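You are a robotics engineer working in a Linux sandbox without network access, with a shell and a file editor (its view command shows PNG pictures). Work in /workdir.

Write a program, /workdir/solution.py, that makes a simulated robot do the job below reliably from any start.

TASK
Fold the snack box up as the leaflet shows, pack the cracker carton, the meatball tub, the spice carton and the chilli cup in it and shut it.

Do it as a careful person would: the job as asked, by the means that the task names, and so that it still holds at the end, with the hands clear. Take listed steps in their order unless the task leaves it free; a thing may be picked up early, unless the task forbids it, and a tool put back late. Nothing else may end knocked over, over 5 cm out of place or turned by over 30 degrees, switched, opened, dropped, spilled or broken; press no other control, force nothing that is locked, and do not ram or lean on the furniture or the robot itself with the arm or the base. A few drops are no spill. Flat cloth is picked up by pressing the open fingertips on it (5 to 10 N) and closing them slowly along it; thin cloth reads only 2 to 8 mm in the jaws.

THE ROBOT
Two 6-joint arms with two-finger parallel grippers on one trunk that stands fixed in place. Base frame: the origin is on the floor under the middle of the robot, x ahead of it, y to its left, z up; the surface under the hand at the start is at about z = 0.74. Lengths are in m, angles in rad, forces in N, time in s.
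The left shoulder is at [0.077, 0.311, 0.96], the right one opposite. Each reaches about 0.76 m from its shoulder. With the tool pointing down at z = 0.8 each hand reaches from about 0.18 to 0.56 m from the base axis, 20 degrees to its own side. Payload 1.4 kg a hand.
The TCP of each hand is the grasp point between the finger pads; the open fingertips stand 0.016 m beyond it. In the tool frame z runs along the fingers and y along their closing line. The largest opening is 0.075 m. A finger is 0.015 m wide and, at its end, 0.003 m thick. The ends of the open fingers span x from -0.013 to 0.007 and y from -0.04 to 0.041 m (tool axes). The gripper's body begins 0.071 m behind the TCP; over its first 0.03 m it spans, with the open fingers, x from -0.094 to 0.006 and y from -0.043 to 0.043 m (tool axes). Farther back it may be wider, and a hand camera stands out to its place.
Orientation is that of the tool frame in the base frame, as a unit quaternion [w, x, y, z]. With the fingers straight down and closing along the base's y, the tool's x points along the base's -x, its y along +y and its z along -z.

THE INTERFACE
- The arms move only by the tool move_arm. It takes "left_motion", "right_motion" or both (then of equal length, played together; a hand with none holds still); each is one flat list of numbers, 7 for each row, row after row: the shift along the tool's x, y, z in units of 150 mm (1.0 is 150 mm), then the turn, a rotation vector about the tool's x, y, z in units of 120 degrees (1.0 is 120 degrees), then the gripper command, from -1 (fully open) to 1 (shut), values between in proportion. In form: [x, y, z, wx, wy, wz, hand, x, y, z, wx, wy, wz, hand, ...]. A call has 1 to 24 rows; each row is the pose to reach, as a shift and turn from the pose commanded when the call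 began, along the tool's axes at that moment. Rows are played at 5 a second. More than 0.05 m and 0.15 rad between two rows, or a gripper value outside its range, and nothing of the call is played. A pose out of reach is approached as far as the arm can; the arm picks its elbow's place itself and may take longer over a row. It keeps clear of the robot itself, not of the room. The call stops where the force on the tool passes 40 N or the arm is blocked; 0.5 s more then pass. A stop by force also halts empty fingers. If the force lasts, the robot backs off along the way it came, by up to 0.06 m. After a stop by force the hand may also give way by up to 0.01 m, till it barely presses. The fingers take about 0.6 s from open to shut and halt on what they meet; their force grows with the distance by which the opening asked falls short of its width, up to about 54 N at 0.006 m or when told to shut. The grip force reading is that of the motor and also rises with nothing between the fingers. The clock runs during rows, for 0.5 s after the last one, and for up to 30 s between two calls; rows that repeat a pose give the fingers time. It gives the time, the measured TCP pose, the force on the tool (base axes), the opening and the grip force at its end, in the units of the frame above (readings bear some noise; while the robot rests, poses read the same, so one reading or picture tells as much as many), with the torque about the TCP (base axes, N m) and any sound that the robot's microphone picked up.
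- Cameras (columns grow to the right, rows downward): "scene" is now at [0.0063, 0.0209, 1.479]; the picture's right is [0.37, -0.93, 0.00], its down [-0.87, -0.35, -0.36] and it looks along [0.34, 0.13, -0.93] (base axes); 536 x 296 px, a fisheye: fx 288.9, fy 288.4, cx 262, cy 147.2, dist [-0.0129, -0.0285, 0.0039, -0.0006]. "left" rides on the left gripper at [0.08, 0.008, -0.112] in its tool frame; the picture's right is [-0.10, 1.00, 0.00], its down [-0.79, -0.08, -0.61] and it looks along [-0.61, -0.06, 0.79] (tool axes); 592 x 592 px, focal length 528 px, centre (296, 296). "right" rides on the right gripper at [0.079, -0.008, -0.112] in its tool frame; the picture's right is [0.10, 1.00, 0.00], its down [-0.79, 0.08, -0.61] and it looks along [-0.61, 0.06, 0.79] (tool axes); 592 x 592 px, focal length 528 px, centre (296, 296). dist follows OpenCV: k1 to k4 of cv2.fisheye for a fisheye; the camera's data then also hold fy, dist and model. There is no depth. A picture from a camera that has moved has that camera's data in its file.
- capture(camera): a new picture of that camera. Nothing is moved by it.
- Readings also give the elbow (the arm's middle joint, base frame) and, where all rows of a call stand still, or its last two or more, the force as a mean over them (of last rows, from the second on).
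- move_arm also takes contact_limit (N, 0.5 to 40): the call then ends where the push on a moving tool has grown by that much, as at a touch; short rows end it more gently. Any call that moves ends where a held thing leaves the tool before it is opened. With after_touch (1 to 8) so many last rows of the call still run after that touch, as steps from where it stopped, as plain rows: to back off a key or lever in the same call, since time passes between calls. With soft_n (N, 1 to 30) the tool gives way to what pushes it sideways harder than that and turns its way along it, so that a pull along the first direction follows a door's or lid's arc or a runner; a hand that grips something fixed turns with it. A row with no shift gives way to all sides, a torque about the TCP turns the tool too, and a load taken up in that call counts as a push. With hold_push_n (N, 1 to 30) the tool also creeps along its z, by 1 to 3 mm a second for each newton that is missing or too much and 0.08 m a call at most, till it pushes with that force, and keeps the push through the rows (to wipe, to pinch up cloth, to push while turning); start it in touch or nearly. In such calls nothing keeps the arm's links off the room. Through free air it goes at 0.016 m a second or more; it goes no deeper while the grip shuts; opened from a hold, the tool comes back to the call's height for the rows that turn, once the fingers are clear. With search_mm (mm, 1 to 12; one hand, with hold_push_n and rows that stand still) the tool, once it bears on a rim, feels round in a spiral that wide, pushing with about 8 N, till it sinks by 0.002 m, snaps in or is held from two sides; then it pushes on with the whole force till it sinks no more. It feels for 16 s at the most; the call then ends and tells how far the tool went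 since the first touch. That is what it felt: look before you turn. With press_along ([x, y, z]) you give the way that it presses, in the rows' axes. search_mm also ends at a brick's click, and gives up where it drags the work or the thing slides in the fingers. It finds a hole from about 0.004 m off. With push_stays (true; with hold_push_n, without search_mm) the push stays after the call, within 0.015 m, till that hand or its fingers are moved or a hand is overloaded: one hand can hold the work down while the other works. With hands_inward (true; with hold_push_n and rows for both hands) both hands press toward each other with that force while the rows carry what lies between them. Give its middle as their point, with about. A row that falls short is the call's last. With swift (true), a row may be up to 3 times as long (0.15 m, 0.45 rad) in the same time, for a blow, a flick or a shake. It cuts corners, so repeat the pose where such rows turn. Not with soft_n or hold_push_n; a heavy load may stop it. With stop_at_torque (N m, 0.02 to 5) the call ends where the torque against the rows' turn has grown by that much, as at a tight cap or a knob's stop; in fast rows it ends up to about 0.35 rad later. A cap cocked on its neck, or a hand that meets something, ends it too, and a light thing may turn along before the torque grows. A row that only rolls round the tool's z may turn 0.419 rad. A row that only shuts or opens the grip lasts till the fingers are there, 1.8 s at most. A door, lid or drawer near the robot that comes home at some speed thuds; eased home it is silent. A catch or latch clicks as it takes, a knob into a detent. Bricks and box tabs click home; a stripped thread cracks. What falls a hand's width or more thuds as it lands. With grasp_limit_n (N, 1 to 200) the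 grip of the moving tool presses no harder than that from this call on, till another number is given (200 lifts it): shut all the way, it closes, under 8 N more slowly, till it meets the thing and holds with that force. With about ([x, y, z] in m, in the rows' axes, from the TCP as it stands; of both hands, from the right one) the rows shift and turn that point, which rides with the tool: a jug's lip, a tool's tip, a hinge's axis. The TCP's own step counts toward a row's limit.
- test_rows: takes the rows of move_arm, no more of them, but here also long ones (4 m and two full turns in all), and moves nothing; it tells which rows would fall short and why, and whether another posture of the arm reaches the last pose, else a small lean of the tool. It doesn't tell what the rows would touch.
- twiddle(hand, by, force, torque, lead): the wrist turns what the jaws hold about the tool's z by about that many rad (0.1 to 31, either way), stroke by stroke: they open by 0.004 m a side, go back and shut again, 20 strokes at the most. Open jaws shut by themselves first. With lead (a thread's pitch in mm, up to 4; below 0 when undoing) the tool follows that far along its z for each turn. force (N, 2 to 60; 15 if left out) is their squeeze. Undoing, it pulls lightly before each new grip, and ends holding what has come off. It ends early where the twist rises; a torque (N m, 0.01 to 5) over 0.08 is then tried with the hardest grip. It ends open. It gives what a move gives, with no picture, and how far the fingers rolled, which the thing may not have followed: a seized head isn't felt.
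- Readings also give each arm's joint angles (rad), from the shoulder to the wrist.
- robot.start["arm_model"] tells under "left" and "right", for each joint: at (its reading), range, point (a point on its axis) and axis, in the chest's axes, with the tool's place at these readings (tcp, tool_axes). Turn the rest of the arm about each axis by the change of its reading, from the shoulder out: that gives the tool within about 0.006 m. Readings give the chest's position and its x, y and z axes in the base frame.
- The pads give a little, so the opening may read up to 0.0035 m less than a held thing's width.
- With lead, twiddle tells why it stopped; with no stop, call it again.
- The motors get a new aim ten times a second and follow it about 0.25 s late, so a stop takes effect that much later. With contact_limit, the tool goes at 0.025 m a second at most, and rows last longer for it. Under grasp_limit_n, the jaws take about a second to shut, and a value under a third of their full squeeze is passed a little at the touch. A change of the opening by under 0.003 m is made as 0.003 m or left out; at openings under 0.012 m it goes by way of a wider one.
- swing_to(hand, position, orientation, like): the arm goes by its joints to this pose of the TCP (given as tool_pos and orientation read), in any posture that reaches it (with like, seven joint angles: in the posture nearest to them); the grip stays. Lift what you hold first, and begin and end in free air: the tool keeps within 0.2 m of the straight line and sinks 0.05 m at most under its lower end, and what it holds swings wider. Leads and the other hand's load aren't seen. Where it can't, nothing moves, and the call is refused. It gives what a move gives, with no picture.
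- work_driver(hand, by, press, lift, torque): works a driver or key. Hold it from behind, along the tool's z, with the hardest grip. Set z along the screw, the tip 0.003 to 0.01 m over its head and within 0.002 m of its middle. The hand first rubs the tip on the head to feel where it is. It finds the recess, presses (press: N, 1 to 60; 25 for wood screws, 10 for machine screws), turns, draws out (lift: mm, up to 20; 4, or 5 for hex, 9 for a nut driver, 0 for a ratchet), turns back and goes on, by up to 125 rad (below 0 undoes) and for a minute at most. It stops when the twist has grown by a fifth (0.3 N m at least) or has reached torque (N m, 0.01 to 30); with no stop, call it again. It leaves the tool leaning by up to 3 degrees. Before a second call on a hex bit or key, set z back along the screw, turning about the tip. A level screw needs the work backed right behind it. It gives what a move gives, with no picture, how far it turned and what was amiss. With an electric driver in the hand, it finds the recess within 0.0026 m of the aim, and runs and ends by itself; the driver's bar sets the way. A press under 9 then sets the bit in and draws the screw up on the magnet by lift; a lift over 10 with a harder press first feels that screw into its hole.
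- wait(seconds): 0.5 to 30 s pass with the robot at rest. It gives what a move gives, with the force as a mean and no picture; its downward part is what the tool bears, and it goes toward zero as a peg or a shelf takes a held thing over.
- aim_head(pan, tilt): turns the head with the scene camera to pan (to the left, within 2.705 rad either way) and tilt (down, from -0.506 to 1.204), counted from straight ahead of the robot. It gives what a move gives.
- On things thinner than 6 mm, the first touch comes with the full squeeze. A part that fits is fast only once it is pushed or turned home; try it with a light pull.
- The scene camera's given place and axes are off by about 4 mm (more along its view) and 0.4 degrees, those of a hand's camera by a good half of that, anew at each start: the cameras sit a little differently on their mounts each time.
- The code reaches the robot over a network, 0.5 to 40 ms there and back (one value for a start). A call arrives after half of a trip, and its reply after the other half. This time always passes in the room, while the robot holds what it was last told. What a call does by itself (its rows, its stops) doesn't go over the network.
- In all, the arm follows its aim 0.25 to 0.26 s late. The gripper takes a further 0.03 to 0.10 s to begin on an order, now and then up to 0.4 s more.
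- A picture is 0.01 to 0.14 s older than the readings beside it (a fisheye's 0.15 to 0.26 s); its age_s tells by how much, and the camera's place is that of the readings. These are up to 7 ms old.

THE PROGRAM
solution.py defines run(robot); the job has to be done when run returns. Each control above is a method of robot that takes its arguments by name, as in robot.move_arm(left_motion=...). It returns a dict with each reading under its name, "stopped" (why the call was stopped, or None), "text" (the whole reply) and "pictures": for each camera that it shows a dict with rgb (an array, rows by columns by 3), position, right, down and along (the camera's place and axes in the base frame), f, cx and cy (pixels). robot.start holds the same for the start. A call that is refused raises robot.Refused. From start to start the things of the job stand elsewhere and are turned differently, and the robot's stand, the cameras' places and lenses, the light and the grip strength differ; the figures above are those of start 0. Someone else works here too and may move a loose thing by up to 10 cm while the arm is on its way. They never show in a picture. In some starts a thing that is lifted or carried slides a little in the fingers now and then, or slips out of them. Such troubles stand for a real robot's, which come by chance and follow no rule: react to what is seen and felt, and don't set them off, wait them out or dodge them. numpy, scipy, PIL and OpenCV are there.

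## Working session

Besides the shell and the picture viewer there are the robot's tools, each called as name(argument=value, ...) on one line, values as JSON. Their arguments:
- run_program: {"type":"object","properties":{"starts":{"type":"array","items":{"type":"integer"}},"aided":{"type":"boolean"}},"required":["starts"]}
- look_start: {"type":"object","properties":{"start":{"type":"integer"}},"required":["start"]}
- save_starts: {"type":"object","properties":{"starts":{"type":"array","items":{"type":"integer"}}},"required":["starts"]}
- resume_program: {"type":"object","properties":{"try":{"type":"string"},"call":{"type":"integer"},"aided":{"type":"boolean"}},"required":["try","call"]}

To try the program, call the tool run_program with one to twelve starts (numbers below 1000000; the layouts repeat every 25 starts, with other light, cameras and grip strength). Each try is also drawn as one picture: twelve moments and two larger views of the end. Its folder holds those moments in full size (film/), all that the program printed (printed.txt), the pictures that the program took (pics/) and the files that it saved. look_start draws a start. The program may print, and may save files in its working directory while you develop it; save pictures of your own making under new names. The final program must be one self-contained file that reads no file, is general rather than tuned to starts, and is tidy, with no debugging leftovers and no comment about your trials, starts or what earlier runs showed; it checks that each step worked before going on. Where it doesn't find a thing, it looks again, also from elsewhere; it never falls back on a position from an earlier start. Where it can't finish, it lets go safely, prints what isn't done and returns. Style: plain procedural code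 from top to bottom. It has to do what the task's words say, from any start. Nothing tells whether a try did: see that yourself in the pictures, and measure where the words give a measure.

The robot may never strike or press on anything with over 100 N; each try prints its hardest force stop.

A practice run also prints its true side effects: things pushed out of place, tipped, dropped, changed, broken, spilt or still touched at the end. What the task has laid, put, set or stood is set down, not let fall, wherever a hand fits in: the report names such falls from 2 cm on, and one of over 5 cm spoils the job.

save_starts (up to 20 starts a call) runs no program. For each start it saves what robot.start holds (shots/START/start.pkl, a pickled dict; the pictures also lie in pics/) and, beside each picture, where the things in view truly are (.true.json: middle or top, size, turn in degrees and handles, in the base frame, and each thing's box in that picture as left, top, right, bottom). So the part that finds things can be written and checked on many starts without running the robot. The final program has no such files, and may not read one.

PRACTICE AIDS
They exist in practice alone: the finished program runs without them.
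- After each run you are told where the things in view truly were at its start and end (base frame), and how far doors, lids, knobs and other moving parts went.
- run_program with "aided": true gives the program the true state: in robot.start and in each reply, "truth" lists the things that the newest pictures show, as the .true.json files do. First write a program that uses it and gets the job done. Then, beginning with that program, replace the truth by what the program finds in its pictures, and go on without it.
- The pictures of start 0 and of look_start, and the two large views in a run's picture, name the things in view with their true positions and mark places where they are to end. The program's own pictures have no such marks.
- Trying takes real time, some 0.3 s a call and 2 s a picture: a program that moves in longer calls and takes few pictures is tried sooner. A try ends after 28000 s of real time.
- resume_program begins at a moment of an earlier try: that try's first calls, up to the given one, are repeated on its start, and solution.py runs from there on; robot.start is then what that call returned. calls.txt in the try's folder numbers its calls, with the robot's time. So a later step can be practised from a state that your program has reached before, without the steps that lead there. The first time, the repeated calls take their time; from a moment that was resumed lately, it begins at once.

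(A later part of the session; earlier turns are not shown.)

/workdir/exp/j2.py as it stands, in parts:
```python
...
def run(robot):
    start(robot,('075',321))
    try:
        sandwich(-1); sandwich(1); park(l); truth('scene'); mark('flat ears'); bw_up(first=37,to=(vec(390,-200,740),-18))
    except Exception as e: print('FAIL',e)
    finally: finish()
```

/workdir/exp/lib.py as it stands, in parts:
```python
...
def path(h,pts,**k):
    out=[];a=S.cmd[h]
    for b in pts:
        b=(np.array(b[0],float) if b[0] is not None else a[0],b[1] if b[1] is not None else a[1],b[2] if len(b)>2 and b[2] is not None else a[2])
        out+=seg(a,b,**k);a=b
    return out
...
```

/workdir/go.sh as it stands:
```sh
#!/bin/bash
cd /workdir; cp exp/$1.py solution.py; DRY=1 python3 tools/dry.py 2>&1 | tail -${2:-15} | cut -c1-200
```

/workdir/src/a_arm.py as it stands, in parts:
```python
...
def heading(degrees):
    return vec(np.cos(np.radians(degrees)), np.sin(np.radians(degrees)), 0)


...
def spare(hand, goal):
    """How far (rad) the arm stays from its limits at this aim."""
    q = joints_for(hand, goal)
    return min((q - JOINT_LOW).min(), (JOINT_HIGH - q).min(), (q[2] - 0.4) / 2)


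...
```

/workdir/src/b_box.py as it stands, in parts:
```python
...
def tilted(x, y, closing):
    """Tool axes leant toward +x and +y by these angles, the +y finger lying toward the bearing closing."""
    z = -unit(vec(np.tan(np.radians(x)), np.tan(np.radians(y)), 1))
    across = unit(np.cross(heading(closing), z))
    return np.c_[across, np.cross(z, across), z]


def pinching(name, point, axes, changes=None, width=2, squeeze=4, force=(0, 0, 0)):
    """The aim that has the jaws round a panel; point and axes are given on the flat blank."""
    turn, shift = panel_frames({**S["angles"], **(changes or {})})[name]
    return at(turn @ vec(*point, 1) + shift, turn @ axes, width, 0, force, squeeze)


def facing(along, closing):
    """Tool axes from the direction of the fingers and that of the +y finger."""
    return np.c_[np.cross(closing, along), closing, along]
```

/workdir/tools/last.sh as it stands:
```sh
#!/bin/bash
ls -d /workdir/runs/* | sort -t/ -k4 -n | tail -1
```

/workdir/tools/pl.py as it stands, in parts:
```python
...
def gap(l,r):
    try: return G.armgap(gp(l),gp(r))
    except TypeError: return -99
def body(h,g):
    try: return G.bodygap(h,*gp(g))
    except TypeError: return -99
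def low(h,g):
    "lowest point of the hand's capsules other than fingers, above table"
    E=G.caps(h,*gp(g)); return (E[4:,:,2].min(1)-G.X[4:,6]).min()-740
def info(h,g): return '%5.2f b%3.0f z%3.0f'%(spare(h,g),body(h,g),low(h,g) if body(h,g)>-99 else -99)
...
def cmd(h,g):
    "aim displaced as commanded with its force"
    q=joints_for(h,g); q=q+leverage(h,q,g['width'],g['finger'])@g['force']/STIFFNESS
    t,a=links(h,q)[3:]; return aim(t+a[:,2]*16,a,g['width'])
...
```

```bash
cd /workdir; for f in h1 h3 i2 i3 h6 i4 i5 i8 i9; do echo "#### $f"; cat exp/$f.py; done | cut -c1-260
```

```text
#### h1
import sys; sys.path.insert(0,'/workdir/exp')
from ops import *
def tool(s,a): return lean(90-90*s,-a,90-90*s)
def hook(h,s,y=-104,top=50):
    o=s; i=-s; w=66
    g=at([s*145,y,22],tool(s,-4),w,o); swing(h,dict(g,tip=g['tip']+40*Z))
    move(h,[g],rest=2,grasp_limit_n=7.5)
    move(h,[at([s*145,y,1],tool(s,-4),w,o),at([s*145,y,0],tool(s,-4),w,o,(0,0,-3))],step=7); rep(h,'down',o)
    z=to_box(read_tip(h,o))[2]
    work({h:[at([s*135,y,z],tool(s,-4),w,o,(0,0,-2))]},firm=4); rep(h,'in',o)
    p=to_box(read_tip(h,o)); p[2]=z
    way=[at(p,tool(s,-4),w,o,(0,0,-3),w)]+[at(p+[-s*(w-2.5*k),0,2],tool(s,a),w-2.5*k,i,(0,0,-F),w) for k,(a,F) in enumerate(((-3.5,2),(-2.7,5),(-1.9,9),(-1,12),(0,12),(1,12),(1,12),(1,12),(1,12),(1,12)))]
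    play({h:way+way[-1:]*3}); rep(h,'shut',i)
    if read_width(h)<41: raise Exception('missed')
    p=to_box(read_tip(h,o)); p[2]=z+2
    move(h,[at(p-[s*43,0,2],tool(s,1),43,i,(0,0,-9),43)],step=4,rest=2,grasp_limit_n=22); rep(h,'hook',i)
    for k in range(3):
        if read_width(h)>43.5: move(h,[S['aim'][h]],rest=2); rep(h,'hook',i)
    if not 41<read_width(h)<44: raise Exception('no hook')
    p=to_box(read_tip(h,i)); p[2]=z+1
    move(h,[at(p,tool(s,6),43,i,(0,0,-12),43)],turn=3); rep(h,6,i)
    for a in(12,25,40,top):
        move(h,[at(p+Z*a/12,tool(s,a),43,i,(0,0,-8 if a<20 else -2),43)],turn=4); rep(h,a,i)
    p=to_box(read_tip(h,i))
    move(h,[at(p+Z,tool(s,top),43,i,0*Z,43)],rest=1); rep(h,'light',i)
    move(h,[at(p+2*Z,tool(s,top),48,i),at(p+[-s*3,0,6],tool(s,top),50,i),at(p+[-s*12,0,25],tool(s,top),50,i),at(p+[-s*12,0,55],tool(s,10),50,i)],step=10); print('rest',angles()); truth()
    return True
def squeeze(h,s,y=0,Fd=16,top=46):
    i=-s; name='far side' if s>0 else 'near side'; th=np.radians(S['angles'][name]); L=49; e=L*np.cos(th); u=min(25,70-e); x=91.5-u
    move(h,[at([s*x,y,60],tool(s,0),75,i)],rest=1,grasp_limit_n=30)
    move(h,[at([s*x,y,5],tool(s,0),75,i),at([s*x,y,2],tool(s,0),75,i,(0,0,-Fd))],step=10); rep(h,'in',i)
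    p=to_box(read_tip(h,i)); p[2]=2; w=75
    while S['reply'][h+'_grasp_force']<3 and w>60:
        w-=3.1; move(h,[at(p,tool(s,0),w,i,(0,0,-Fd))],rest=1); rep(h,'touch',i)
    u=read_width(h)-e+0.5
    def width(a):
        a=np.radians(a); return u*np.cos(a)+L*np.sqrt(1-min(1,np.sin(th)+u/L*np.sin(a))**2)-1.5
    for a in(14,24,32,39,top):
        move(h,[at(p,tool(s,a),width(a),i,(0,0,-Fd))],turn=4); rep(h,a,i)
    p=to_box(read_tip(h,i)); p[2]=3
    for w in(35,20,2):
        move(h,[at(p,tool(s,top),w,i,(0,0,-7),4)],step=5,rest=1); rep(h,'shut',i); p=to_box(read_tip(h,i)); p[2]=3
    move(h,[at(p,tool(s,-8),2,i,(0,0,-1),10)]); rep(h,'back',i)
    move(h,[at(p,tool(s,-8),20,0)],rest=1); move(h,[at(p+[s*10,0,65],tool(s,-5),30,0)]); print('rest',angles()); truth()
def run(robot):
    start(robot,('053',47)); h='right'
    try:
        squeeze(h,1); mark('up')
        if S['angles']['far side']>60: carry(h,1,vec(420,-235,740),0,0)
        if hook(h,-1): mark('hooked'); squeeze(h,-1); mark('up')
    except Exception as e: print('FAIL',e)
    finally: finish()
#### h3
import sys; sys.path.insert(0,'/workdir/exp')
from h1 import *
HOLD={1:((-50,65),lean(120,42,-90)),-1:((45,55),lean(108,42,-90))}
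def hook2(h,s,y=-104,top=50):
    o=s; i=-s; w=66
    g=at([s*145,y,22],tool(s,-4),w,o); swing(h,dict(g,tip=g['tip']+40*Z))
    hold('left',*HOLD[s]); rep('left','hold')
    move(h,[g],rest=2,grasp_limit_n=7.5)
    move(h,[at([s*145,y,1],tool(s,-4),w,o),at([s*145,y,0],tool(s,-4),w,o,(0,0,-3))],step=7); rep(h,'down',o)
    z=to_box(read_tip(h,o))[2]
    work({h:[at([s*138,y,z],tool(s,-4),w,o,(-2*s,0,-2))]},firm=3,close=3); rep(h,'in',o)
    p=to_box(read_tip(h,o)); p[2]=z
    way=[at(p,tool(s,-4),w,o,(0,0,-3),w)]+[at(p+[-s*(w-2.5*k),0,2],tool(s,a),w-2.5*k,i,(0,0,-F),w) for k,(a,F) in enumerate(((-3.5,2),(-2.7,5),(-1.9,9),(-1,12),(0,12),(1,12),(1,12),(1,12),(1,12),(1,12)))]
    play({h:way+way[-1:]*3}); rep(h,'shut',i)
    if read_width(h)<41: raise Exception('missed')
    p=to_box(read_tip(h,o)); p[2]=z+2
    move(h,[at(p-[s*43,0,2],tool(s,1),43,i,(0,0,-9),43)],step=4,rest=2,grasp_limit_n=22); rep(h,'hook',i)
    for k in range(3):
        if read_width(h)>43.5: move(h,[S['aim'][h]],rest=2); rep(h,'hook',i)
    if not 41<read_width(h)<44: raise Exception('no hook')
    p=to_box(read_tip(h,i)); p[2]=z+1
    move(h,[at(p,tool(s,6),43,i,(0,0,-12),43)],turn=3); rep(h,6,i)
    for a in(12,25,40,top):
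        move(h,[at(p+Z*a/12,tool(s,a),43,i,(0,0,-8 if a<20 else -2),43)],turn=4); rep(h,a,i)
    p=to_box(read_tip(h,i))
    move(h,[at(p+Z,tool(s,top),43,i,0*Z,43)],rest=1); rep(h,'light',i)
    up=-tool(s,top)[:,2]
    move(h,[at(p+2*up,tool(s,top),48,i),at(p+10*up,tool(s,top-3),50,i),at(p+20*up+8*Z,tool(s,top-12),50,i),at(p+20*up+45*Z,tool(s,10),50,i)],step=10); print('rest',angles()); truth()
    return True
def run(robot):
    start(robot,('055',85)); h='right'
    try:
        hook2(h,-1); mark('hooked')
        sweep(h,'near side',30,180); park('left'); truth('scene'); mark('near up')
    except Exception as e: print('FAIL',e)
    finally: finish()
#### i2
import sys; sys.path.insert(0,'/workdir/exp')
from h3 import *
import h3
h3.HOLD.update({-1:((0,95),lean(112,33,0)),1:((40,95),lean(120,25,0))})
def raise_side(h,s,y=-55,a0=68,deep=15,F=16,top=132,holder=False):
    name='far side' if s>0 else 'near side'; phi=S['angles'][name]; a0=max(a0,phi)
    T=lambda a:tool(s,a-90); up=lambda a:-T(a)[:,2]
    edge=lambda p:on_panel(name,(s*140.4,y,0),{name:p})
    W=lambda p:deep*np.tan(np.radians(a0-p))+2/np.cos(np.radians(a0-p))
    g=lambda p,w,sq=0,out=0,lift=0,f=0:at(edge(p)-(deep-lift)*up(a0)+out*s*T(a0)[:,1],T(a0),w,s,(0,0,-f),sq)
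    swing(h,g(phi,45,0,8,45))
    if holder: hold('left',*h3.HOLD[s])
    move(h,[g(phi,45,0,8,25),g(phi,45,0,8),g(phi,W(phi)+8,0,1)],step=10,rest=1,grasp_limit_n=50); rep(h,'set',s)
    if a0>phi:
        for ps in np.array_split(np.linspace(phi,a0,9),3):
            play({h:[g(p,W(p),3,f=1.5) for p in ps]},persist=2); rep(h,'%.0f'%ps[-1],s)
    P=lambda a,w=2,sq=5,f=(0,0,-2),t=None:at(on_panel(name,(s*(140.4-deep),y,0),{name:a}),T(t or a),w,s,f,sq)
    move(h,[P(a0)],rest=1); rep(h,'shut',s)
    move(h,[P(a) for a in np.linspace(a0,top,7)[1:]]); rep(h,'top',s)
    push=lambda n,d:n*vec(-s*np.sin(np.radians(d)),0,-np.cos(np.radians(d)))
    move(h,[P(top,2,5,push(7,30)),P(top+2,22,0,push(10,30))]); rep(h,'open',s)
    move(h,[P(top+5,25,0,push(11,27),105)]); rep(h,'upright',s)
    move(h,[P(146,25,0,push(F,20),100)],rest=1); rep(h,'press',s)
    move(h,[P(135,25,0,push(5,25),100),P(115,30,0,(0,0,0),95),P(85,35,0,(0,0,0),90)],step=8); rep(h,'back',s)
    move(h,[at([s*108,y,70],T(90),35,s)]); print('rest',angles())
def run(robot):
    start(robot,('066',104)); h='right'
    try:
        raise_side(h,-1,top=128); park('left'); truth('scene'); mark('near up')
        carry(h,-1,vec(372,-235,740),0,180); mark('carried')
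        raise_side(h,1,holder=True); park('left'); truth('scene'); mark('far up')
    except Exception as e: print('FAIL',e)
    finally: finish()
#### i3
import sys; sys.path.insert(0,'/workdir/exp')
from ops import *
from h4 import EARHOLD
def ear(end,t,top=152,holder=True):
    h='right'; s=ENDS[end]; name=f"{end} {'front' if t>0 else 'back'} ear"; side=end+' side'; now=S['angles'][side]
    G=lambda a,w=2,sq=4,sd=88,u=122:pinching(name,(s*u,t*123),facing(-s*X,-t*Z),{side:sd,name:a},w,sq)
    a0=max(0,S['angles'][name])
    swing(h,G(a0,30,0,now,158))
    if holder: hold('left',*EARHOLD[name]); rep('left','hold')
    move(h,[G(a0,30,0,now,155),G(a0,30,0,now)],step=20)
    move(h,[G(a0,2,4,now)],rest=2,grasp_limit_n=35); rep(h,'pinch')
    for a in(45,90,130,top):
        move(h,[G(b) for b in np.linspace(a0,a,6)[1:]],turn=8); rep(h,a); a0=a
    move(h,[G(b) for b in np.linspace(a0,88,8)[1:]],turn=8); rep(h,'back')
    move(h,[G(88,20,0),G(88,20,0),G(88,20,0,86,160)],step=20)
    if holder: park('left')
    truth('scene'); print('rest',angles())
def run(robot):
    start(robot,('067',148)); h='right'
    try:
        ear('far',1); mark('ear'); ear('near',1); mark('ears'); cap('right')
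    except Exception as e: print('FAIL',e)
    finally: finish()
#### h6
import sys; sys.path.insert(0,'/workdir/exp')
from ops import *
def wallgrip(s,y,ly,closing,a,w=2,sq=4,F=(0,0,0),z=25,up=0):
    R=rot(Y,s*(90-a))@tilted(0,ly,closing); p=on_panel('far side' if s>0 else 'near side',(s*(90.5+z),y,1),{('far side' if s>0 else 'near side'):a})
    return at(p+up*Z,R,w,0,F,sq)
def iw(fw,wt,w_,ly,w,u=172,x=0,lx=-30,F=0,off=1):
    ch={'front wall':fw,'wall top':wt,'inner wall':w_}
    p=on_panel('inner wall',(x,u,-off),ch); n=on_panel('inner wall',(x,u,1-off),ch)-p
    return at(p,tilted(lx,ly,90),w,-1,F*n)
def fw(a,ly,r=42,x=0,lx=-30):
    return at(on_panel('front wall',(x,81.5+r,-3),{'front wall':a}),tilted(lx,ly,90),0)
def run(robot):
    start(robot,('059',174)); h='right'; l='left'
    try:
        G=lambda a,**k:wallgrip(1,-50,-22,0,a,**k)
        move(h,[G(70,F=(0,0,-14))],step=10); rep(h,'down')
        def go(P,**k):
            m=both(l,steps(S['aim'][l],P,14,8),close=4,**k); cap('left')
            if m>14: raise Exception('stuck')
        T=lambda y,z,ly:at([0,y,z],tilted(-30,ly,90),0)
        go([T(164,18,42),T(151,35,42)]); go([T(131,55,40)]); go([T(113,68,36)]); go([T(95,74,33)]); go([T(75,76,30)]); mark('fw')
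        move(h,[G(88,F=(0,0,-14))],step=10); rep(h,'up')
        for P in ([(90,35,25,25,0,168)],[(90,55,35,20,15,168)],[(90,75,42,15,30,168)],[(90,90,50,8,40,170)],[(90,90,70,0,30,172)],[(90,90,90,0,25,172)]):
            go([iw(*p,off=3) for p in P],firm=8)
        mark('rolled'); cap('scene')
    except Exception as e: print('FAIL',e)
    finally: finish()
#### i4
import sys; sys.path.insert(0,'/workdir/exp')
from h6 import *
h='right'; l='left'
G=lambda a,**k:wallgrip(1,-50,-22,0,a,**k)
def fw_up():
    a=S['angles']['far side']
    swing(h,G(a,w=30,sq=0,up=45)); move(h,[G(a,w=30,sq=0,up=40),G(a,w=30,sq=0)])
    move(h,[G(a)],rest=3,grasp_limit_n=40); rep(h,'pinch')
    g=G(a); piv=from_box([0,-324,0]); T=rot(rot(Z,S['box'][1])@X,4.5)
    move(h,[dict(g,tip=piv+T@(g['tip']-piv)+6*Z,axes=T@g['axes'])],step=10); rep(h,'lifted')
    R=tilted(-30,42,90)
    swing(l,at([0,215,60],R,0)); move(l,[at([0,205,15],R,0),at([0,200,3],R,0),at([0,168,3],R,0)],step=10); rep(l,'under')
    move(h,[g,G(86,F=(0,0,-14))],step=10); rep(h,'down'); mark('under')
    def go(P,**k):
        m=both(l,steps(S['aim'][l],P,14,8),close=4,**k)
        if m>14: raise Exception('stuck')
    T=lambda y,z,ly:at([0,y,z],tilted(-30,ly,90),0)
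    go([T(164,18,42),T(151,35,42)]); go([T(131,55,40)]); go([T(113,68,36)]); go([T(95,74,33)]); go([T(75,76,30)]); cap('left'); mark('fw')
def sig(s,ly,w,F,u=172):
    wt=min(90,0.85*s); return iw(90,wt,s-wt,ly,w,u,F=F,off=1.5)
def roll():
    move(h,[G(89,F=(0,0,-16))],step=10); rep(h,'up')
    move(l,[sig(15,28,0,2,174)]); rep(l,'',-1)
    for P in ([(28,28,5,3),(45,22,25,3)],[(60,16,45,5),(75,10,55,5)],[(90,5,55,6)],[(105,0,50,4)],[(118,0,47,5)]):
        m=shove(l,[sig(*p) for p in P],most=12); cap('left'); print(angles())
        if m>14: raise Exception('stuck')
    mark('118')
    R=tilted(-30,0,90)
    for z,w,F in((28,36,6),(22,27,4),(17,18,3),(15,9,2)):
        move(l,[at([0,83,z],R,w,1,(0,0,-F))],step=5,rest=1,grasp_limit_n=40); cap('left'); rep(l,w,1)
    move(l,[at([0,83,15],R,9,1,(0,0,-2),9)],rest=3); cap('left'); rep(l,w,1)
    mark('rolled')
    move(l,[at([0,92,15],R,30,1)],rest=2); rep(l,'open',1); move(l,[at([0,92,80],R,30,1)]); cap('left'); print(angles()); 
    move(h,[G(88,w=30,sq=0)],rest=2); move(h,[G(88,w=30,sq=0,up=50)]); truth('scene'); print(angles()); mark('free')
def run(robot):
    start(robot,('068',179))
    try: fw_up(); roll()
    except Exception as e: print('FAIL',e)
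    finally: finish()
#### i5
import sys; sys.path.insert(0,'/workdir/exp')
from i4 import *
def roll():
    move(h,[G(89,F=(0,0,-16))],step=10); rep(h,'up')
    move(l,[sig(15,28,0,2,174)]); rep(l,'',-1)
    for P in ([(28,28,5,3),(45,22,25,3)],[(60,16,45,5),(75,10,55,5)],[(90,5,55,6)],[(105,0,50,4)]):
        m=shove(l,[sig(*p,u=174) for p in P],most=12)
        if m>14: raise Exception('stuck')
    mark('105')
    R=tilted(-30,0,90)
    for z,w in((36,44),(28,39),(22,35),(17,30)):
        shove(l,[at([0,83-w,z],R,w,-1,(0,0,-6))],most=15,close=2); cap('left'); print(angles())
    for w in(22,15,9):
        move(l,[at([0,83,16],R,w,1,(0,0,-3))],step=5,rest=1,grasp_limit_n=40,persist=1); cap('left'); rep(l,w,1)
    move(l,[at([0,83,15],R,9,1,(0,0,-2),9)],rest=3); cap('left'); rep(l,w,1)
    mark('rolled')
    move(l,[at([0,92,15],R,30,1)],rest=2); rep(l,'open',1); move(l,[at([0,92,80],R,30,1)]); cap('left'); print(angles()); 
    move(h,[G(88,w=30,sq=0)],rest=2); move(h,[G(88,w=30,sq=0,up=50)]); truth('scene'); print(angles()); mark('free')
def run(robot):
    start(robot,('069',206))
    try: roll()
    except Exception as e: print('FAIL',e)
    finally: finish()
#### i8
import sys; sys.path.insert(0,'/workdir/exp')
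from i4 import *
def fine(): print('   ',{k:v for k,v in true_angles().items() if k in('FW','WT','IW')})
def run(robot):
    start(robot,('071',261))
    try:
        R=tilted(-30,0,90)
        move(l,[at([0,78,75],R,30)],rest=1); move(l,[at([0,78,20],R,30)]); move(l,[at([0,78,20],R,15)],rest=1); cap('left'); rep(l); mark('around')
        for N in(7,12,18,25):
            move(l,[at([0,78,20],R,9,0,(0,0,-2),9)],rest=5,grasp_limit_n=N); rep(l,N); fine()
        for F in(5,10):
            move(l,[at([0,78,20],R,9,0,(0,0,-F),9)],rest=1); rep(l,F); fine()
        move(l,[at([0,78,20],R,9,0,(0,0,-2),9)],rest=1)
        for N in(12,6,2):
            move(l,[at([0,78,20],R,9,0,(0,0,-2),9)],rest=3,grasp_limit_n=N); rep(l,N); fine()
        move(l,[at([0,78,20],R,20)],rest=2); rep(l); fine()
        cap('left'); move(l,[at([0,78,75],R,30)]); truth('scene'); mark('pressed')
    except Exception as e: print('FAIL',e)
    finally: finish()
#### i9
import sys; sys.path.insert(0,'/workdir/exp')
from i8 import *
def run(robot):
    start(robot,('073',279))
    try:
        R=tilted(-20,10,90)
        move(l,[at([0,75,75],R,0)],rest=2); move(l,[at([0,75,55],R,0)],step=6); cap('left'); rep(l,'over')
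        for F in(2,5,8,12,16,20):
            move(l,[at([0,75,52],R,0,0,(0,0,-F))]); rep(l,F); fine()
        cap('left'); lift_off(l,30); cap('left'); fine(); truth('scene'); mark('pressed')
    except Exception as e: print('FAIL',e)
    finally: finish()
```

```bash
cd /workdir; cat tools/pl.py tools/guard.py tools/lg.sh tools/l2.sh tools/pics.py tools/dry.py | cut -c1-240; cat tmp/p8.py
```

```text
"""planning helpers"""
import sys; sys.path[:0]=['/workdir/exp','/workdir/tools']
from dev import *
import guard as G
S.update(errors={h:np.zeros(24) for h in HANDS},box=(vec(390,-240,740),0),angles={n:0 for n in CREASES})
def gp(g): return tcp_of(g)/1000,g['axes'],g['width']/1000
def gap(l,r):
    try: return G.armgap(gp(l),gp(r))
    except TypeError: return -99
def body(h,g):
    try: return G.bodygap(h,*gp(g))
    except TypeError: return -99
def low(h,g):
    "lowest point of the hand's capsules other than fingers, above table"
    E=G.caps(h,*gp(g)); return (E[4:,:,2].min(1)-G.X[4:,6]).min()-740
def info(h,g): return '%5.2f b%3.0f z%3.0f'%(spare(h,g),body(h,g),low(h,g) if body(h,g)>-99 else -99)
import itertools
def cmd(h,g):
    "aim displaced as commanded with its force"
    q=joints_for(h,g); q=q+leverage(h,q,g['width'],g['finger'])@g['force']/STIFFNESS
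    t,a=links(h,q)[3:]; return aim(t+a[:,2]*16,a,g['width'])
def holders(h,path,spots,towards,bys,rolls,width=0,F=12,top=5):
    out=[]
    for s,t,b,r in itertools.product(spots,towards,bys,rolls):
        g=at([*s,2],lean(t,b,r),width,0,(0,0,-F)); sp=spare(h,g)
        if sp<0.08: continue
        c=cmd(h,g)
        gp_=min(min(gap(x,p) if h=='left' else gap(p,x) for x in(g,c)) for p in path)
        out.append((round(min(gp_,body(h,c),low(h,g)+10,200*sp)),s,t,b,r,round(gp_),round(sp,2),round(low(h,g))))
    out.sort(key=lambda o:-o[0])
    for o in out[:top]: print(o)
import numpy as np,pickle
from kin import *
X=pickle.load(open('/workdir/tmp/guard.pkl','rb'))
LK=np.array([2]*9+[1,1,1,0]);FS=np.array([1,-1,1,-1]+[0]*9)
def segd(a,b,c,d):
    u=b-a;v=d-c;r=a-c;A=(u*u).sum(-1)+1e-12;E=(v*v).sum(-1)+1e-12;B=(u*v).sum(-1);C=(u*r).sum(-1);F=(v*r).sum(-1)
    s=np.clip((B*F-C*E)/np.maximum(A*E-B*B,1e-14),0,1);t=np.clip((B*s+F)/E,0,1);s=np.clip((B*t-C)/A,0,1)
    return np.linalg.norm(r+u*s[...,None]-v*t[...,None],axis=-1)
def caps(h,p,R,g):
    q=ik(h,p,R); P,A,p2,R2,F=chain(h,q); M=np.diag([1,1 if h=='left' else -1,1.])
    T=np.array([np.c_[F[2][0]@M,F[2][1]+F[2][0]@PT[3]],np.c_[F[3][0]@M,F[3][1]+F[3][0]@PT[4]],np.c_[R@M,p]])[LK]
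    E=X[:,:6].reshape(-1,2,3)/1000+np.array([0,1,0])*FS[:,None,None]*g/2
    return (np.einsum('kij,kej->kei',T[...,:3],E)+T[:,None,:,3])*1000
def armgap(L,R):
    a=caps('left',*L)[:,None];b=caps('right',*R)[None]
    return (segd(a[...,0,:],a[...,1,:],b[...,0,:],b[...,1,:])-X[:,6][:,None]-X[:,6][None]).min()
def bodygap(h,p,R,g):
    E=caps(h,p,R,g)[:-1];t=np.linspace(0,1,8)[:,None];P=E[:,None,0]*(1-t)+E[:,None,1]*t
    d=np.stack([P[...,0]-161,abs(P[...,1])-467,np.maximum(798-P[...,2],P[...,2]-859)],-1)
    a=np.linalg.norm(np.maximum(d,0),axis=-1)+np.minimum(d.max(-1),0)
    b=np.maximum(np.hypot(P[...,0]-67,abs(P[...,1])-300)-53,np.maximum(P[...,2]-978,880-P[...,2]))
    return (np.minimum(a,b)-X[:-1,6][:,None]).min()
#!/bin/bash
cat $(/workdir/tools/last.sh)/log.txt | sed 's/[A-Za-z]*=-\?[0-9]*? //g; s/ t0//; s/ r tip//; s/  */ /g' | sed "s/[A-Za-z]*=-\?[01] //g" | cut -c1-${1:-220}
#!/bin/bash
/workdir/tools/lg.sh | sed 's/S[nf]=8[89] //g; s/FW=90 //; s/WT=81 //; s/IW=98 //; s/Ef[nf]=90 //g'
import sys,glob,cv2,numpy as np,subprocess
from dv import grid
a=sys.argv[1:]
run=subprocess.check_output('/workdir/tools/last.sh').decode().strip()
if a and 'start' in a[0]: run=glob.glob('/workdir/runs/'+a.pop(0)+'*')[0]
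sz=int(a[0]) if a else 450
fs=sorted(glob.glob(run+'/pics/*.png')); fs=[f for f in fs if not f.split('/')[-1].startswith('000')]
if len(a)>1: fs=eval('fs['+a[1]+']') if ':' in a[1] else [fs[int(i)] for i in a[1].split(',')]
ims=[]
for f in fs:
    im=cv2.imread(f)
    if 'scene' in f: im=im[28:268,148:388]
    else: im=im[::-1,::-1]
    im=cv2.resize(im,(sz,sz),interpolation=cv2.INTER_CUBIC if im.shape[0]<sz else cv2.INTER_AREA); im=(255*(im/255.)**0.75).astype(np.uint8)
    cv2.putText(im,f.split('/')[-1][:-4],(3,14),0,0.5,(0,255,255),1); ims.append(im)
cv2.imwrite('/workdir/tmp/a.png',grid(ims,min(len(ims),max(1,1600//sz))))
"""kinematic dry run of solution.py with the guard model"""
import sys,os,re,runpy,pickle,traceback,glob
sys.path[:0]=['/workdir/tools','/workdir/exp']
from kin import *
from guard import armgap,bodygap
def mat(q): return Rot.from_quat([q[1],q[2],q[3],q[0]]).as_matrix()
def quat(R): q=Rot.from_matrix(R).as_quat(); return [q[3],*q[:3]]
rv=lambda R:Rot.from_matrix(R).as_rotvec(); ex=lambda v:Rot.from_rotvec(v).as_matrix()
src=open('/workdir/solution.py').read(); m=re.search(r"start\(robot,\('(\w+)',(\d+)\)",src)
class R:
    class Refused(Exception): pass
    def __init__(s):
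        if m:
            st,r,t=pickle.load(open(glob.glob(f'/workdir/runs/{m[1]}*')[0]+'/marks.pkl','rb'))[int(m[2])]; s.n=int(m[2]); s.t=list(t.values())
            s.c={h:(st['sent'][h][0]/1000,st['sent'][h][1],st['aim'][h]['width']/1000) for h in('left','right')}
        else:
            r=pickle.load(open('/workdir/shots/4/start.pkl','rb')); s.n=0; s.t=list(pickle.load(open('/workdir/runs/025_start4/log.pkl','rb'))[-1]['alltruth'].values())
            s.c={h:(np.array(r[h+'_tool_pos']),mat(r[h+'_orientation']),.075) for h in('left','right')}
        s.start=s.rep(); s.n-=1
    def rep(s):
        r=dict(stopped=None,text='',truth=s.t,pictures={},time_s=0); s.n+=1
        for h,(p,M,g) in s.c.items(): r.update({h+'_tool_pos':p,h+'_orientation':quat(M),h+'_gripper_width':max(g,0),h+'_grasp_force':0,h+'_wrist_force':[0,0,0]})
        return r
    def check(s,hs):
        for h in hs:
            q=ik(h,*s.c[h][:2])
            if q is None or margin(h,*s.c[h][:2])<0 or q[2]<0.3: return f'{h} unreachable {s.c[h][0].round(3)} q={q if q is None else q.round(2)}'
            if bodygap(h,*s.c[h])<4: return f'{h} body {bodygap(h,*s.c[h]):.0f}'
        if armgap(s.c['left'],s.c['right'])<4: return f"arms {armgap(s.c['left'],s.c['right']):.0f}"
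    def warn(s,w):
        if w: print('call',s.n+1,[f'{f.name}:{f.lineno}' for f in traceback.extract_stack() if f.filename.endswith('solution.py') or ('/src/' in f.filename and 'a_arm' not in f.filename)],w,file=sys.stderr)
    def move_arm(s,**k):
        hs=[h for h in s.c if h+'_motion' in k]; c0=dict(s.c); W=[]
        for i in range(len(k[hs[0]+'_motion'])//7):
            for h in hs:
                r=np.array(k[h+'_motion'][7*i:7*i+7]); p,M,_=c0[h]; new=(p+M@r[:3]*0.15,M@ex(r[3:6]*np.radians(120)),(1-r[6])*0.0375)
                w=rv(s.c[h][1].T@new[1]); f=3 if k.get('swift') else 1
                if np.linalg.norm(new[0]-s.c[h][0])>0.05*f or np.linalg.norm(w)>0.15*f: W.append(f'row {i} too long')
                s.c[h]=new
            try: w=s.check(hs)
            except TypeError: w='other unreachable'
            if w: W.append(f'row {i} {w}')
        s.warn(W and (W[0]+' .. '+W[-1] if len(W)>1 else W[0])); return s.rep()
    def swing_to(s,hand,position,orientation,**k):
        s.c[hand]=(np.array(position),mat(orientation),s.c[hand][2]); s.warn(s.check([hand])); return s.rep()
    def __getattr__(s,a): return lambda **k: s.rep()
os.makedirs('/workdir/tmp/dry',exist_ok=True); os.chdir('/workdir/tmp/dry')
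runpy.run_path('/workdir/solution.py')['run'](R())
import sys; sys.path.insert(0,'/workdir/tools')
from pl import *
A=S['angles']; A.update({'far side':89,'near side':89})
def ok(g): 
    s=spare('right',g)
    return s if s<0.03 else min(s,body('right',g)/100)
for bx,by,yaw in((360,-200,0),(360,-280,0),(400,-180,-20),(400,-260,-20),(420,-160,-35),(420,-240,-35)):
  S['box']=(vec(bx,by,740),yaw); print(bx,by,yaw)
  for end,s in ENDS.items():
    for psi in(-20,0,20):
      for flip in(1,):
        T=np.array([[ok(pinching(end+' wing',(s*118,-252),facing(heading(90+s*psi),flip*Z),{end+' wing':a,'back wall':bw,'lid':lid})) for a in range(0,151,15)] for bw,lid in((35,3),(50,10),(60,20),(70,30))])
        if (T.max(0)>0.05).sum()>5: print(end,psi,flip,' | '.join(''.join('#' if v>0.15 else '+' if v>0.05 else '.' for v in r) for r in T))
```

```bash
cd /workdir; sed -i 's/to=(vec(390,-200,740),-18))/to=None)/' exp/j2.py; ./go.sh j2 12
```

```text
call 333 ['run:29', 'sandwich:15', 'move:282'] true gap 19
call 335 ['run:29', 'sandwich:10', 'swing:320'] true gap 17
```

resume_program(try="075_start4", call=321, aided=true)

```text
start 4: the program ran to its end; ended at 521 s after 39 calls; force stops 0; side effects: none; picture: runs/076_start4/film.png
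truly, at the start (base frame, m): snack box middle [0.392, -0.187, 0.741], turned -180.0 degrees; cracker carton middle [0.344, 0.103, 0.761], turned 144.0 degrees; snack box inside top [0.392, -0.189, 0.743], turned -180.0 degrees; meatball tub middle [0.513, 0.233, 0.762], turned 144.0 degrees; spice carton middle [0.437, 0.128, 0.76], turned 144.0 degrees; chilli cup middle [0.414, 0.225, 0.761], turned 144.0 degrees; snack box right front ear middle [0.275, -0.08, 0.741], turned to -0.0 degrees (shut 90.0, open 0.0); snack box right side middle [0.275, -0.187, 0.741], turned to 0.0 degrees (shut 90.0, open 0.0); goods board middle [0.426, 0.173, 0.746], turned 144.0 degrees; snack box front wall middle [0.391, -0.081, 0.741], turned to -0.0 degrees (shut 90.0, open 0.0); snack box wall top middle [0.391, -0.053, 0.741], turned to -0.0 degrees (shut 90.0, open 0.0); snack box inner wall middle [0.391, -0.025, 0.741], turned to -0.0 degrees (shut 90.0, open 0.0); snack box right back ear middle [0.276, -0.293, 0.741], turned to 0.0 degrees (shut 90.0, open 0.0); snack box back wall middle [0.392, -0.293, 0.741], turned to -0.0 degrees (shut 90.0, open 0.0); snack box left front ear middle [0.507, -0.079, 0.741], turned to -0.0 degrees (shut 90.0, open 0.0); snack box left side middle [0.508, -0.186, 0.741], turned to 0.0 degrees (shut 90.0, open 0.0)
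truly, at the end (base frame, m): snack box middle [0.366, -0.23, 0.741], turned -175.0 degrees; cracker carton middle [0.344, 0.103, 0.761], turned 144.0 degrees; snack box inside top [0.367, -0.232, 0.743], turned -175.0 degrees; meatball tub middle [0.513, 0.233, 0.762], turned 144.0 degrees; spice carton middle [0.437, 0.128, 0.76], turned 144.0 degrees; chilli cup middle [0.414, 0.225, 0.761], turned 144.0 degrees; snack box left side middle [0.458, -0.222, 0.766], turned to 88.7 degrees (shut 90.0, open 0.0); snack box left back ear middle [0.438, -0.307, 0.767], turned to 81.8 degrees (shut 90.0, open 0.0); snack box wall top middle [0.36, -0.152, 0.791], turned to 76.7 degrees (shut 90.0, open 0.0); snack box inner wall middle [0.36, -0.156, 0.768], turned to 102.3 degrees (shut 90.0, open 0.0); snack box front wall middle [0.359, -0.149, 0.766], turned to 89.6 degrees (shut 90.0, open 0.0); snack box back wall middle [0.375, -0.333, 0.753], turned to 27.1 degrees (shut 90.0, open 0.0); snack box right back ear middle [0.309, -0.314, 0.766], turned to 89.6 degrees (shut 90.0, open 0.0); snack box right side middle [0.275, -0.238, 0.766], turned to 89.2 degrees (shut 90.0, open 0.0); snack box left lid wing middle [0.488, -0.414, 0.806], turned to 0.9 degrees (shut 90.0, open 0.0); snack box lid middle [0.382, -0.42, 0.804], turned to 4.5 degrees (shut 90.0, open 0.0)
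truly, parts that move: snack box right front ear turns from 90 (shut) to 0 (open) degrees: -0 at the start, -0 to -0 on the way, -0 at the end; snack box right side turns from 90 (shut) to 0 (open) degrees: 0 at the start, 0 to 91.6 on the way, 89.2 at the end; snack box front wall turns from 90 (shut) to 0 (open) degrees: -0 at the start, -0 to 89.6 on the way, 89.6 at the end; snack box wall top turns from 90 (shut) to 0 (open) degrees: -0 at the start, -0 to 81 on the way, 76.7 at the end; snack box inner wall turns from 90 (shut) to 0 (open) degrees: -0 at the start, -0 to 102.3 on the way, 102.3 at the end; snack box right back ear turns from 90 (shut) to 0 (open) degrees: 0 at the start, -0.8 to 172 on the way, 89.6 at the end; snack box back wall turns from 90 (shut) to 0 (open) degrees: -0 at the start, -1.1 to 87.1 on the way, 27.1 at the end; snack box left front ear turns from 90 (shut) to 0 (open) degrees: -0 at the start, -0 to -0 on the way, -0 at the end
```

```bash
cd /workdir; tools/l2.sh; cd tools; python3 pics.py 400
```

```text
325 hold l tip [-3.4 79.3 50.2] F [ 0. -0.6 -11.8] w 0.0 39.8 | Ebn=76 Ebf=76 box 358 -229 2 y0 t1
327 in [-84.4 -67.3 34.5] F [ 1.1 -0.6 -5.6] w 74.0 0.9 | Ebn=80 Ebf=76 box 358 -229 0 y0
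328 100 [-78.4 -58.7 34.7] F [ 2.2 0.6 -5.4] w 57.3 0.9 | Sn=92 Ebn=108 Ebf=76 box 359 -228 0 y1
329 125 [-77.4 -54.2 34.9] F [ 0.7 -0.6 -5.9] w 38.5 0.0 | Sn=92 Ebn=135 Ebf=76 box 362 -228 0 y2
330 150 [-78.9 -49.5 35.1] F [ 0.6 -0.6 -6.5] w 22.6 0.0 | Sn=92 Ebn=156 Ebf=76 box 363 -228 0 y2
331 170 [-81.6 -47.3 35. ] F [ 0.1 -0.1 -4.8] w 8.7 16.4 | Sn=91 Ebn=172 Ebf=76 box 363 -228 0 y3
rest Ebn=91 Ebf=76 box 362 -228 1 y2
337 in [ 77.6 -64.6 46.9] F [ 1.1 -0. -8.6] w 73.6 0.0 | Ebn=91 Ebf=76 FW=89 box 362 -228 0 y2
338 100 [ 76.9 -54.3 47.5] F [-0.1 1.5 -8.9] w 56.5 0.0 | Ebn=91 Ebf=76 box 362 -228 0 y2
339 125 [ 80.6 -47. 47.4] F [ 1.3 -0. -8.5] w 39.1 0.0 | Ebn=91 Ebf=76 box 362 -228 0 y2
340 150 [ 86.7 -41.5 47.9] F [ 1.5 0. -8.3] w 22.5 0.0 | Ebn=91 Ebf=76 box 361 -228 0 y2
341 170 [ 93.4 -38.8 47.8] F [ 1.4 -0.1 -7.8] w 9.2 0.0 | Ebn=91 Ebf=76 box 361 -228 0 y2
rest Ebn=91 Ebf=76 box 366 -228 1 y5
MARK 347 flat ears t=500
350 pinch [ 90.9 -44.8 26. ] F [ 0.1 -0. 0.1] w 2.1 52.5 | Ebn=91 Ebf=76 box 366 -229 1 y5
352 30 [ 91.7 -63.1 47.3] F [ 1. 1. -5.9] w 2.1 51.6 | Ebn=90 Ebf=77 BW=19 L=9 box 367 -240 47 y5 t28
354 60 [ 89.4 -87.3 46.3] F [ 0.7 0.8 -5.4] w 2.1 52.5 | Ebf=86 WT=77 IW=102 BW=56 L=6 box 367 -269 69 y5 t57
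356 90 [ 89.7 -110.3 40.3] F [ 0.8 1.3 -5.8] w 2.1 51.9 | Ebf=89 WT=77 IW=102 BW=87 L=4 box 371 -309 82 y4 t87
358 back [ 91.4 -43.3 30.3] F [ 0.7 -1.1 -1.6] w 2.1 52.2 | Ebf=82 WT=77 IW=102 BW=28 L=4 box 366 -230 4 y5 t2
rest Ebn=90 Ebf=82 WT=77 IW=102 BW=27 L=4 box 366 -230 0 y5
MARK 360 bw t=521
MARK 360 end t=521
```

View /workdir/tmp/a.png

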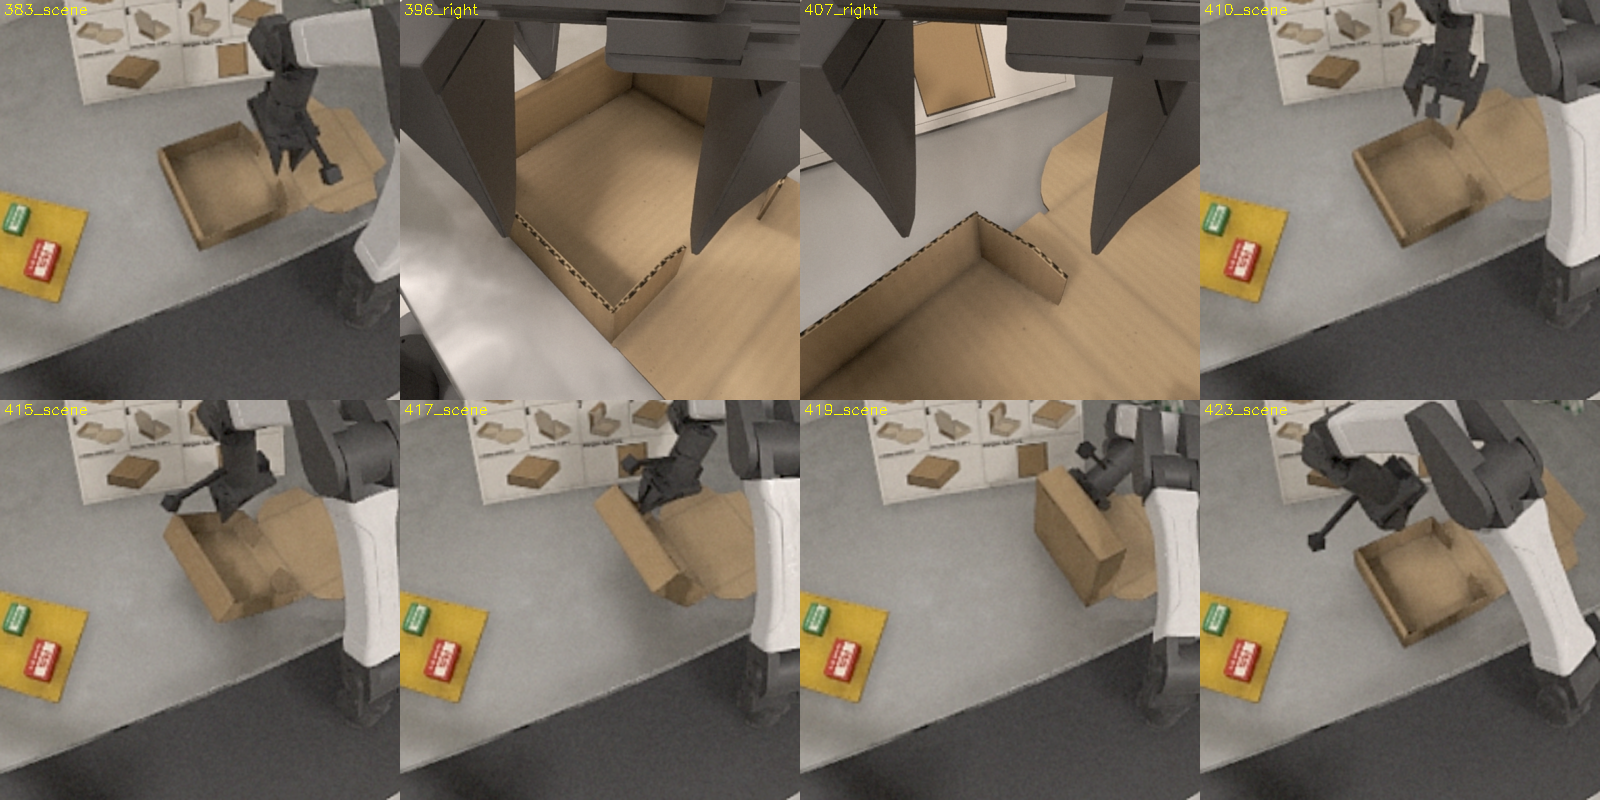

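```bash
cd /workdir
cat > tmp/p9.py <<'E'
import sys; sys.path.insert(0,'/workdir/tools')
from pl import *
A=S['angles']; A.update({'far side':89,'near side':89,'front wall':90})
def ok(g,h='right'): 
    s=spare(h,g)
    return s if s<0.03 else min(s,body(h,g)/100,low(h,g)/100)
sym=lambda v:'#' if v>0.15 else '+' if v>0.05 else '.'
for bx,by,yaw in((366,-230,5),(400,-230,0),(440,-230,0),(400,-230,-20),(400,-230,20)):
  S['box']=(vec(bx,by,740),yaw); print(bx,by,yaw)
  L=at([20,76,50],tilted(-15,40,90),0)
  print('left',info('left',L))
  for psi in(0,20,40,60):
    for flip in(1,-1):
      G_=[pinching('flap',(0,-310),facing(heading(90-psi),flip*Z),{'back wall':28,'lid':a}) for a in range(5,126,10)]
      print(psi,flip,''.join(sym(ok(g)) for g in G_),[round(gap(L,g)) for g in G_[-5:]])
E
python3 tmp/p9.py
```

```text
366 -230 5
left  0.62 b 85 z 88
0 1 ....+#####+.. [83, 38, -24, -31, -47]
0 -1 ............. [91, 17, -16, -50, -81]
20 1 ..+########## [81, 31, -25, -36, -89]
20 -1 ............. [105, 49, -10, -21, -16]
40 1 +############ [92, 57, 10, -37, -19]
40 -1 ............. [108, 76, 34, 9, -14]
60 1 ############# [94, 70, 43, 9, 2]
60 -1 ............. [112, 92, 65, 49, 14]
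400 -230 0
left  0.49 b134 z 88
0 1 ....+####+... [87, 36, -27, -33, -48]
0 -1 ............. [91, 21, -20, -55, -84]
20 1 ..##########+ [89, 36, -23, -37, -89]
20 -1 ............. [105, 53, -3, -20, -21]
40 1 ############# [92, 59, 3, -42, -22]
40 -1 ............. [108, 83, 28, 5, -12]
60 1 ############# [94, 70, 43, 9, 2]
60 -1 ............. [112, 92, 65, 49, 14]
440 -230 0
left  0.36 b174 z 88
0 1 ......+++.... [89, 38, -25, -34, -99]
0 -1 ............. [95, 25, -19, -53, -85]
20 1 ..##########+ [91, 40, -21, -39, -90]
20 -1 ............. [105, 55, -1, -20, -22]
40 1 ############# [92, 59, 8, -45, -31]
40 -1 ............. [108, 83, 26, 3, -5]
60 1 ############# [94, 70, 43, 9, 2]
60 -1 ............. [112, 92, 65, 49, 14]
400 -230 -20
left  0.11 b196 z 88
0 1 ..+#####+.... [89, 16, -41, -99, -99]
0 -1 ............. [78, 8, -56, -65, -61]
20 1 ##########+.. [92, 20, -45, -58, -66]
20 -1 ............. [86, 32, -3, -14, -18]
40 1 +###########. [92, 30, -23, -36, -37]
40 -1 ............+ [108, 69, 14, -4, -22]
60 1 ..########### [94, 70, 24, 7, 2]
60 -1 ............. [112, 92, 59, 35, 14]
400 -230 20
left  0.64 b 76 z 88
0 1 ......######+ [76, 45, -16, -33, -56]
0 -1 ............. [83, 35, -39, -37, -73]
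20 1 ....######### [72, 21, -12, -37, -68]
20 -1 ............. [105, 46, -13, -28, -9]
40 1 ..########### [83, 39, 12, -10, -25]
40 -1 ............. [108, 65, 31, 17, 9]
60 1 ############+ [94, 64, 40, 9, 2]
60 -1 ............. [112, 92, 65, 49, 14]
```

```bash
cd /workdir; cat > tmp/p9.py <<'E'
import sys; sys.path.insert(0,'/workdir/tools')
from pl import *
A=S['angles']; A.update({'far side':89,'near side':89,'front wall':90})
def ok(g,h='right'): 
    s=spare(h,g)
    return s if s<0.03 else min(s,body(h,g)/100,low(h,g)/100)
sym=lambda v:'#' if v>0.15 else '+' if v>0.05 else '.'
for bx,by,yaw in((366,-230,5),(400,-200,0)):
 S['box']=(vec(bx,by,740),yaw); print(bx,by,yaw)
 for psi in(45,60,75):
  for px in(0,-45):
   G_=[pinching('flap',(px,-310),facing(heading(90-psi),Z),{'back wall':28,'lid':a}) for a in range(5,126,15)]
   out=[]
   for x,lx,ly,c in itertools.product((0,35,70),(-15,0,15),(35,45,55),(90,0,180,270)):
     L=at([x,76,50],tilted(lx,ly,c),0,0,(0,0,-14)); 
     if ok(L,'left')<0.08 or ok(cmd('left',L),'left')<0.05: continue
     out.append((round(min(gap(l_,g) for g in G_[-4:] for l_ in(L,cmd('left',L)))),x,lx,ly,c))
   out.sort(reverse=True); print(psi,px,''.join(sym(ok(g)) for g in G_),out[:2],[o for o in out if o[1]==0][:1],[o for o in out if o[1]==35][:1])
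E
python3 tmp/p9.py
```

```text
366 -230 5
45 0 ######### [(17, 70, 15, 45, 0), (10, 70, 0, 45, 0)] [(-3, 0, 15, 35, 90)] [(7, 35, 0, 45, 90)]
45 -45 +#######. [(51, 70, 15, 45, 0), (41, 70, 0, 45, 0)] [(9, 0, 0, 45, 90)] [(22, 35, 15, 45, 0)]
60 0 ######### [(36, 70, 15, 45, 0), (28, 70, 0, 45, 0)] [(8, 0, 0, 45, 90)] [(15, 35, 15, 45, 0)]
60 -45 #######+. [(79, 70, 15, 45, 0), (60, 70, 0, 45, 0)] [(17, 0, 15, 45, 0)] [(45, 35, 15, 45, 0)]
75 0 ####+.... [(57, 70, 15, 45, 0), (39, 70, 0, 45, 0)] [(10, 0, 15, 35, 90)] [(26, 35, 15, 45, 0)]
75 -45 +++#+.... [(93, 70, 15, 45, 0), (77, 70, 0, 45, 0)] [(34, 0, 15, 45, 0)] [(66, 35, 15, 45, 0)]
400 -200 0
45 0 ######### [(7, 70, 15, 45, 0), (7, 35, 0, 45, 90)] [(-3, 0, 15, 35, 90)] [(7, 35, 0, 45, 90)]
45 -45 ######### [(24, 70, 0, 45, 0), (21, 35, 15, 45, 0)] [(7, 0, 0, 45, 90)] [(21, 35, 15, 45, 0)]
60 0 ######### [(36, 70, 15, 45, 0), (24, 70, 0, 45, 0)] [(8, 0, 0, 45, 90)] [(11, 35, 15, 45, 0)]
60 -45 ########+ [(68, 70, 15, 45, 0), (58, 70, 0, 45, 0)] [(13, 0, 15, 45, 0)] [(45, 35, 15, 45, 0)]
75 0 ####+###. [(56, 70, 15, 45, 0), (35, 70, 0, 45, 0)] [(8, 0, 15, 45, 0)] [(23, 35, 15, 45, 0)]
75 -45 ###++.+#. [(88, 70, 15, 45, 0), (73, 70, 0, 45, 0)] [(30, 0, 15, 45, 0)] [(64, 35, 15, 45, 0)]
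```

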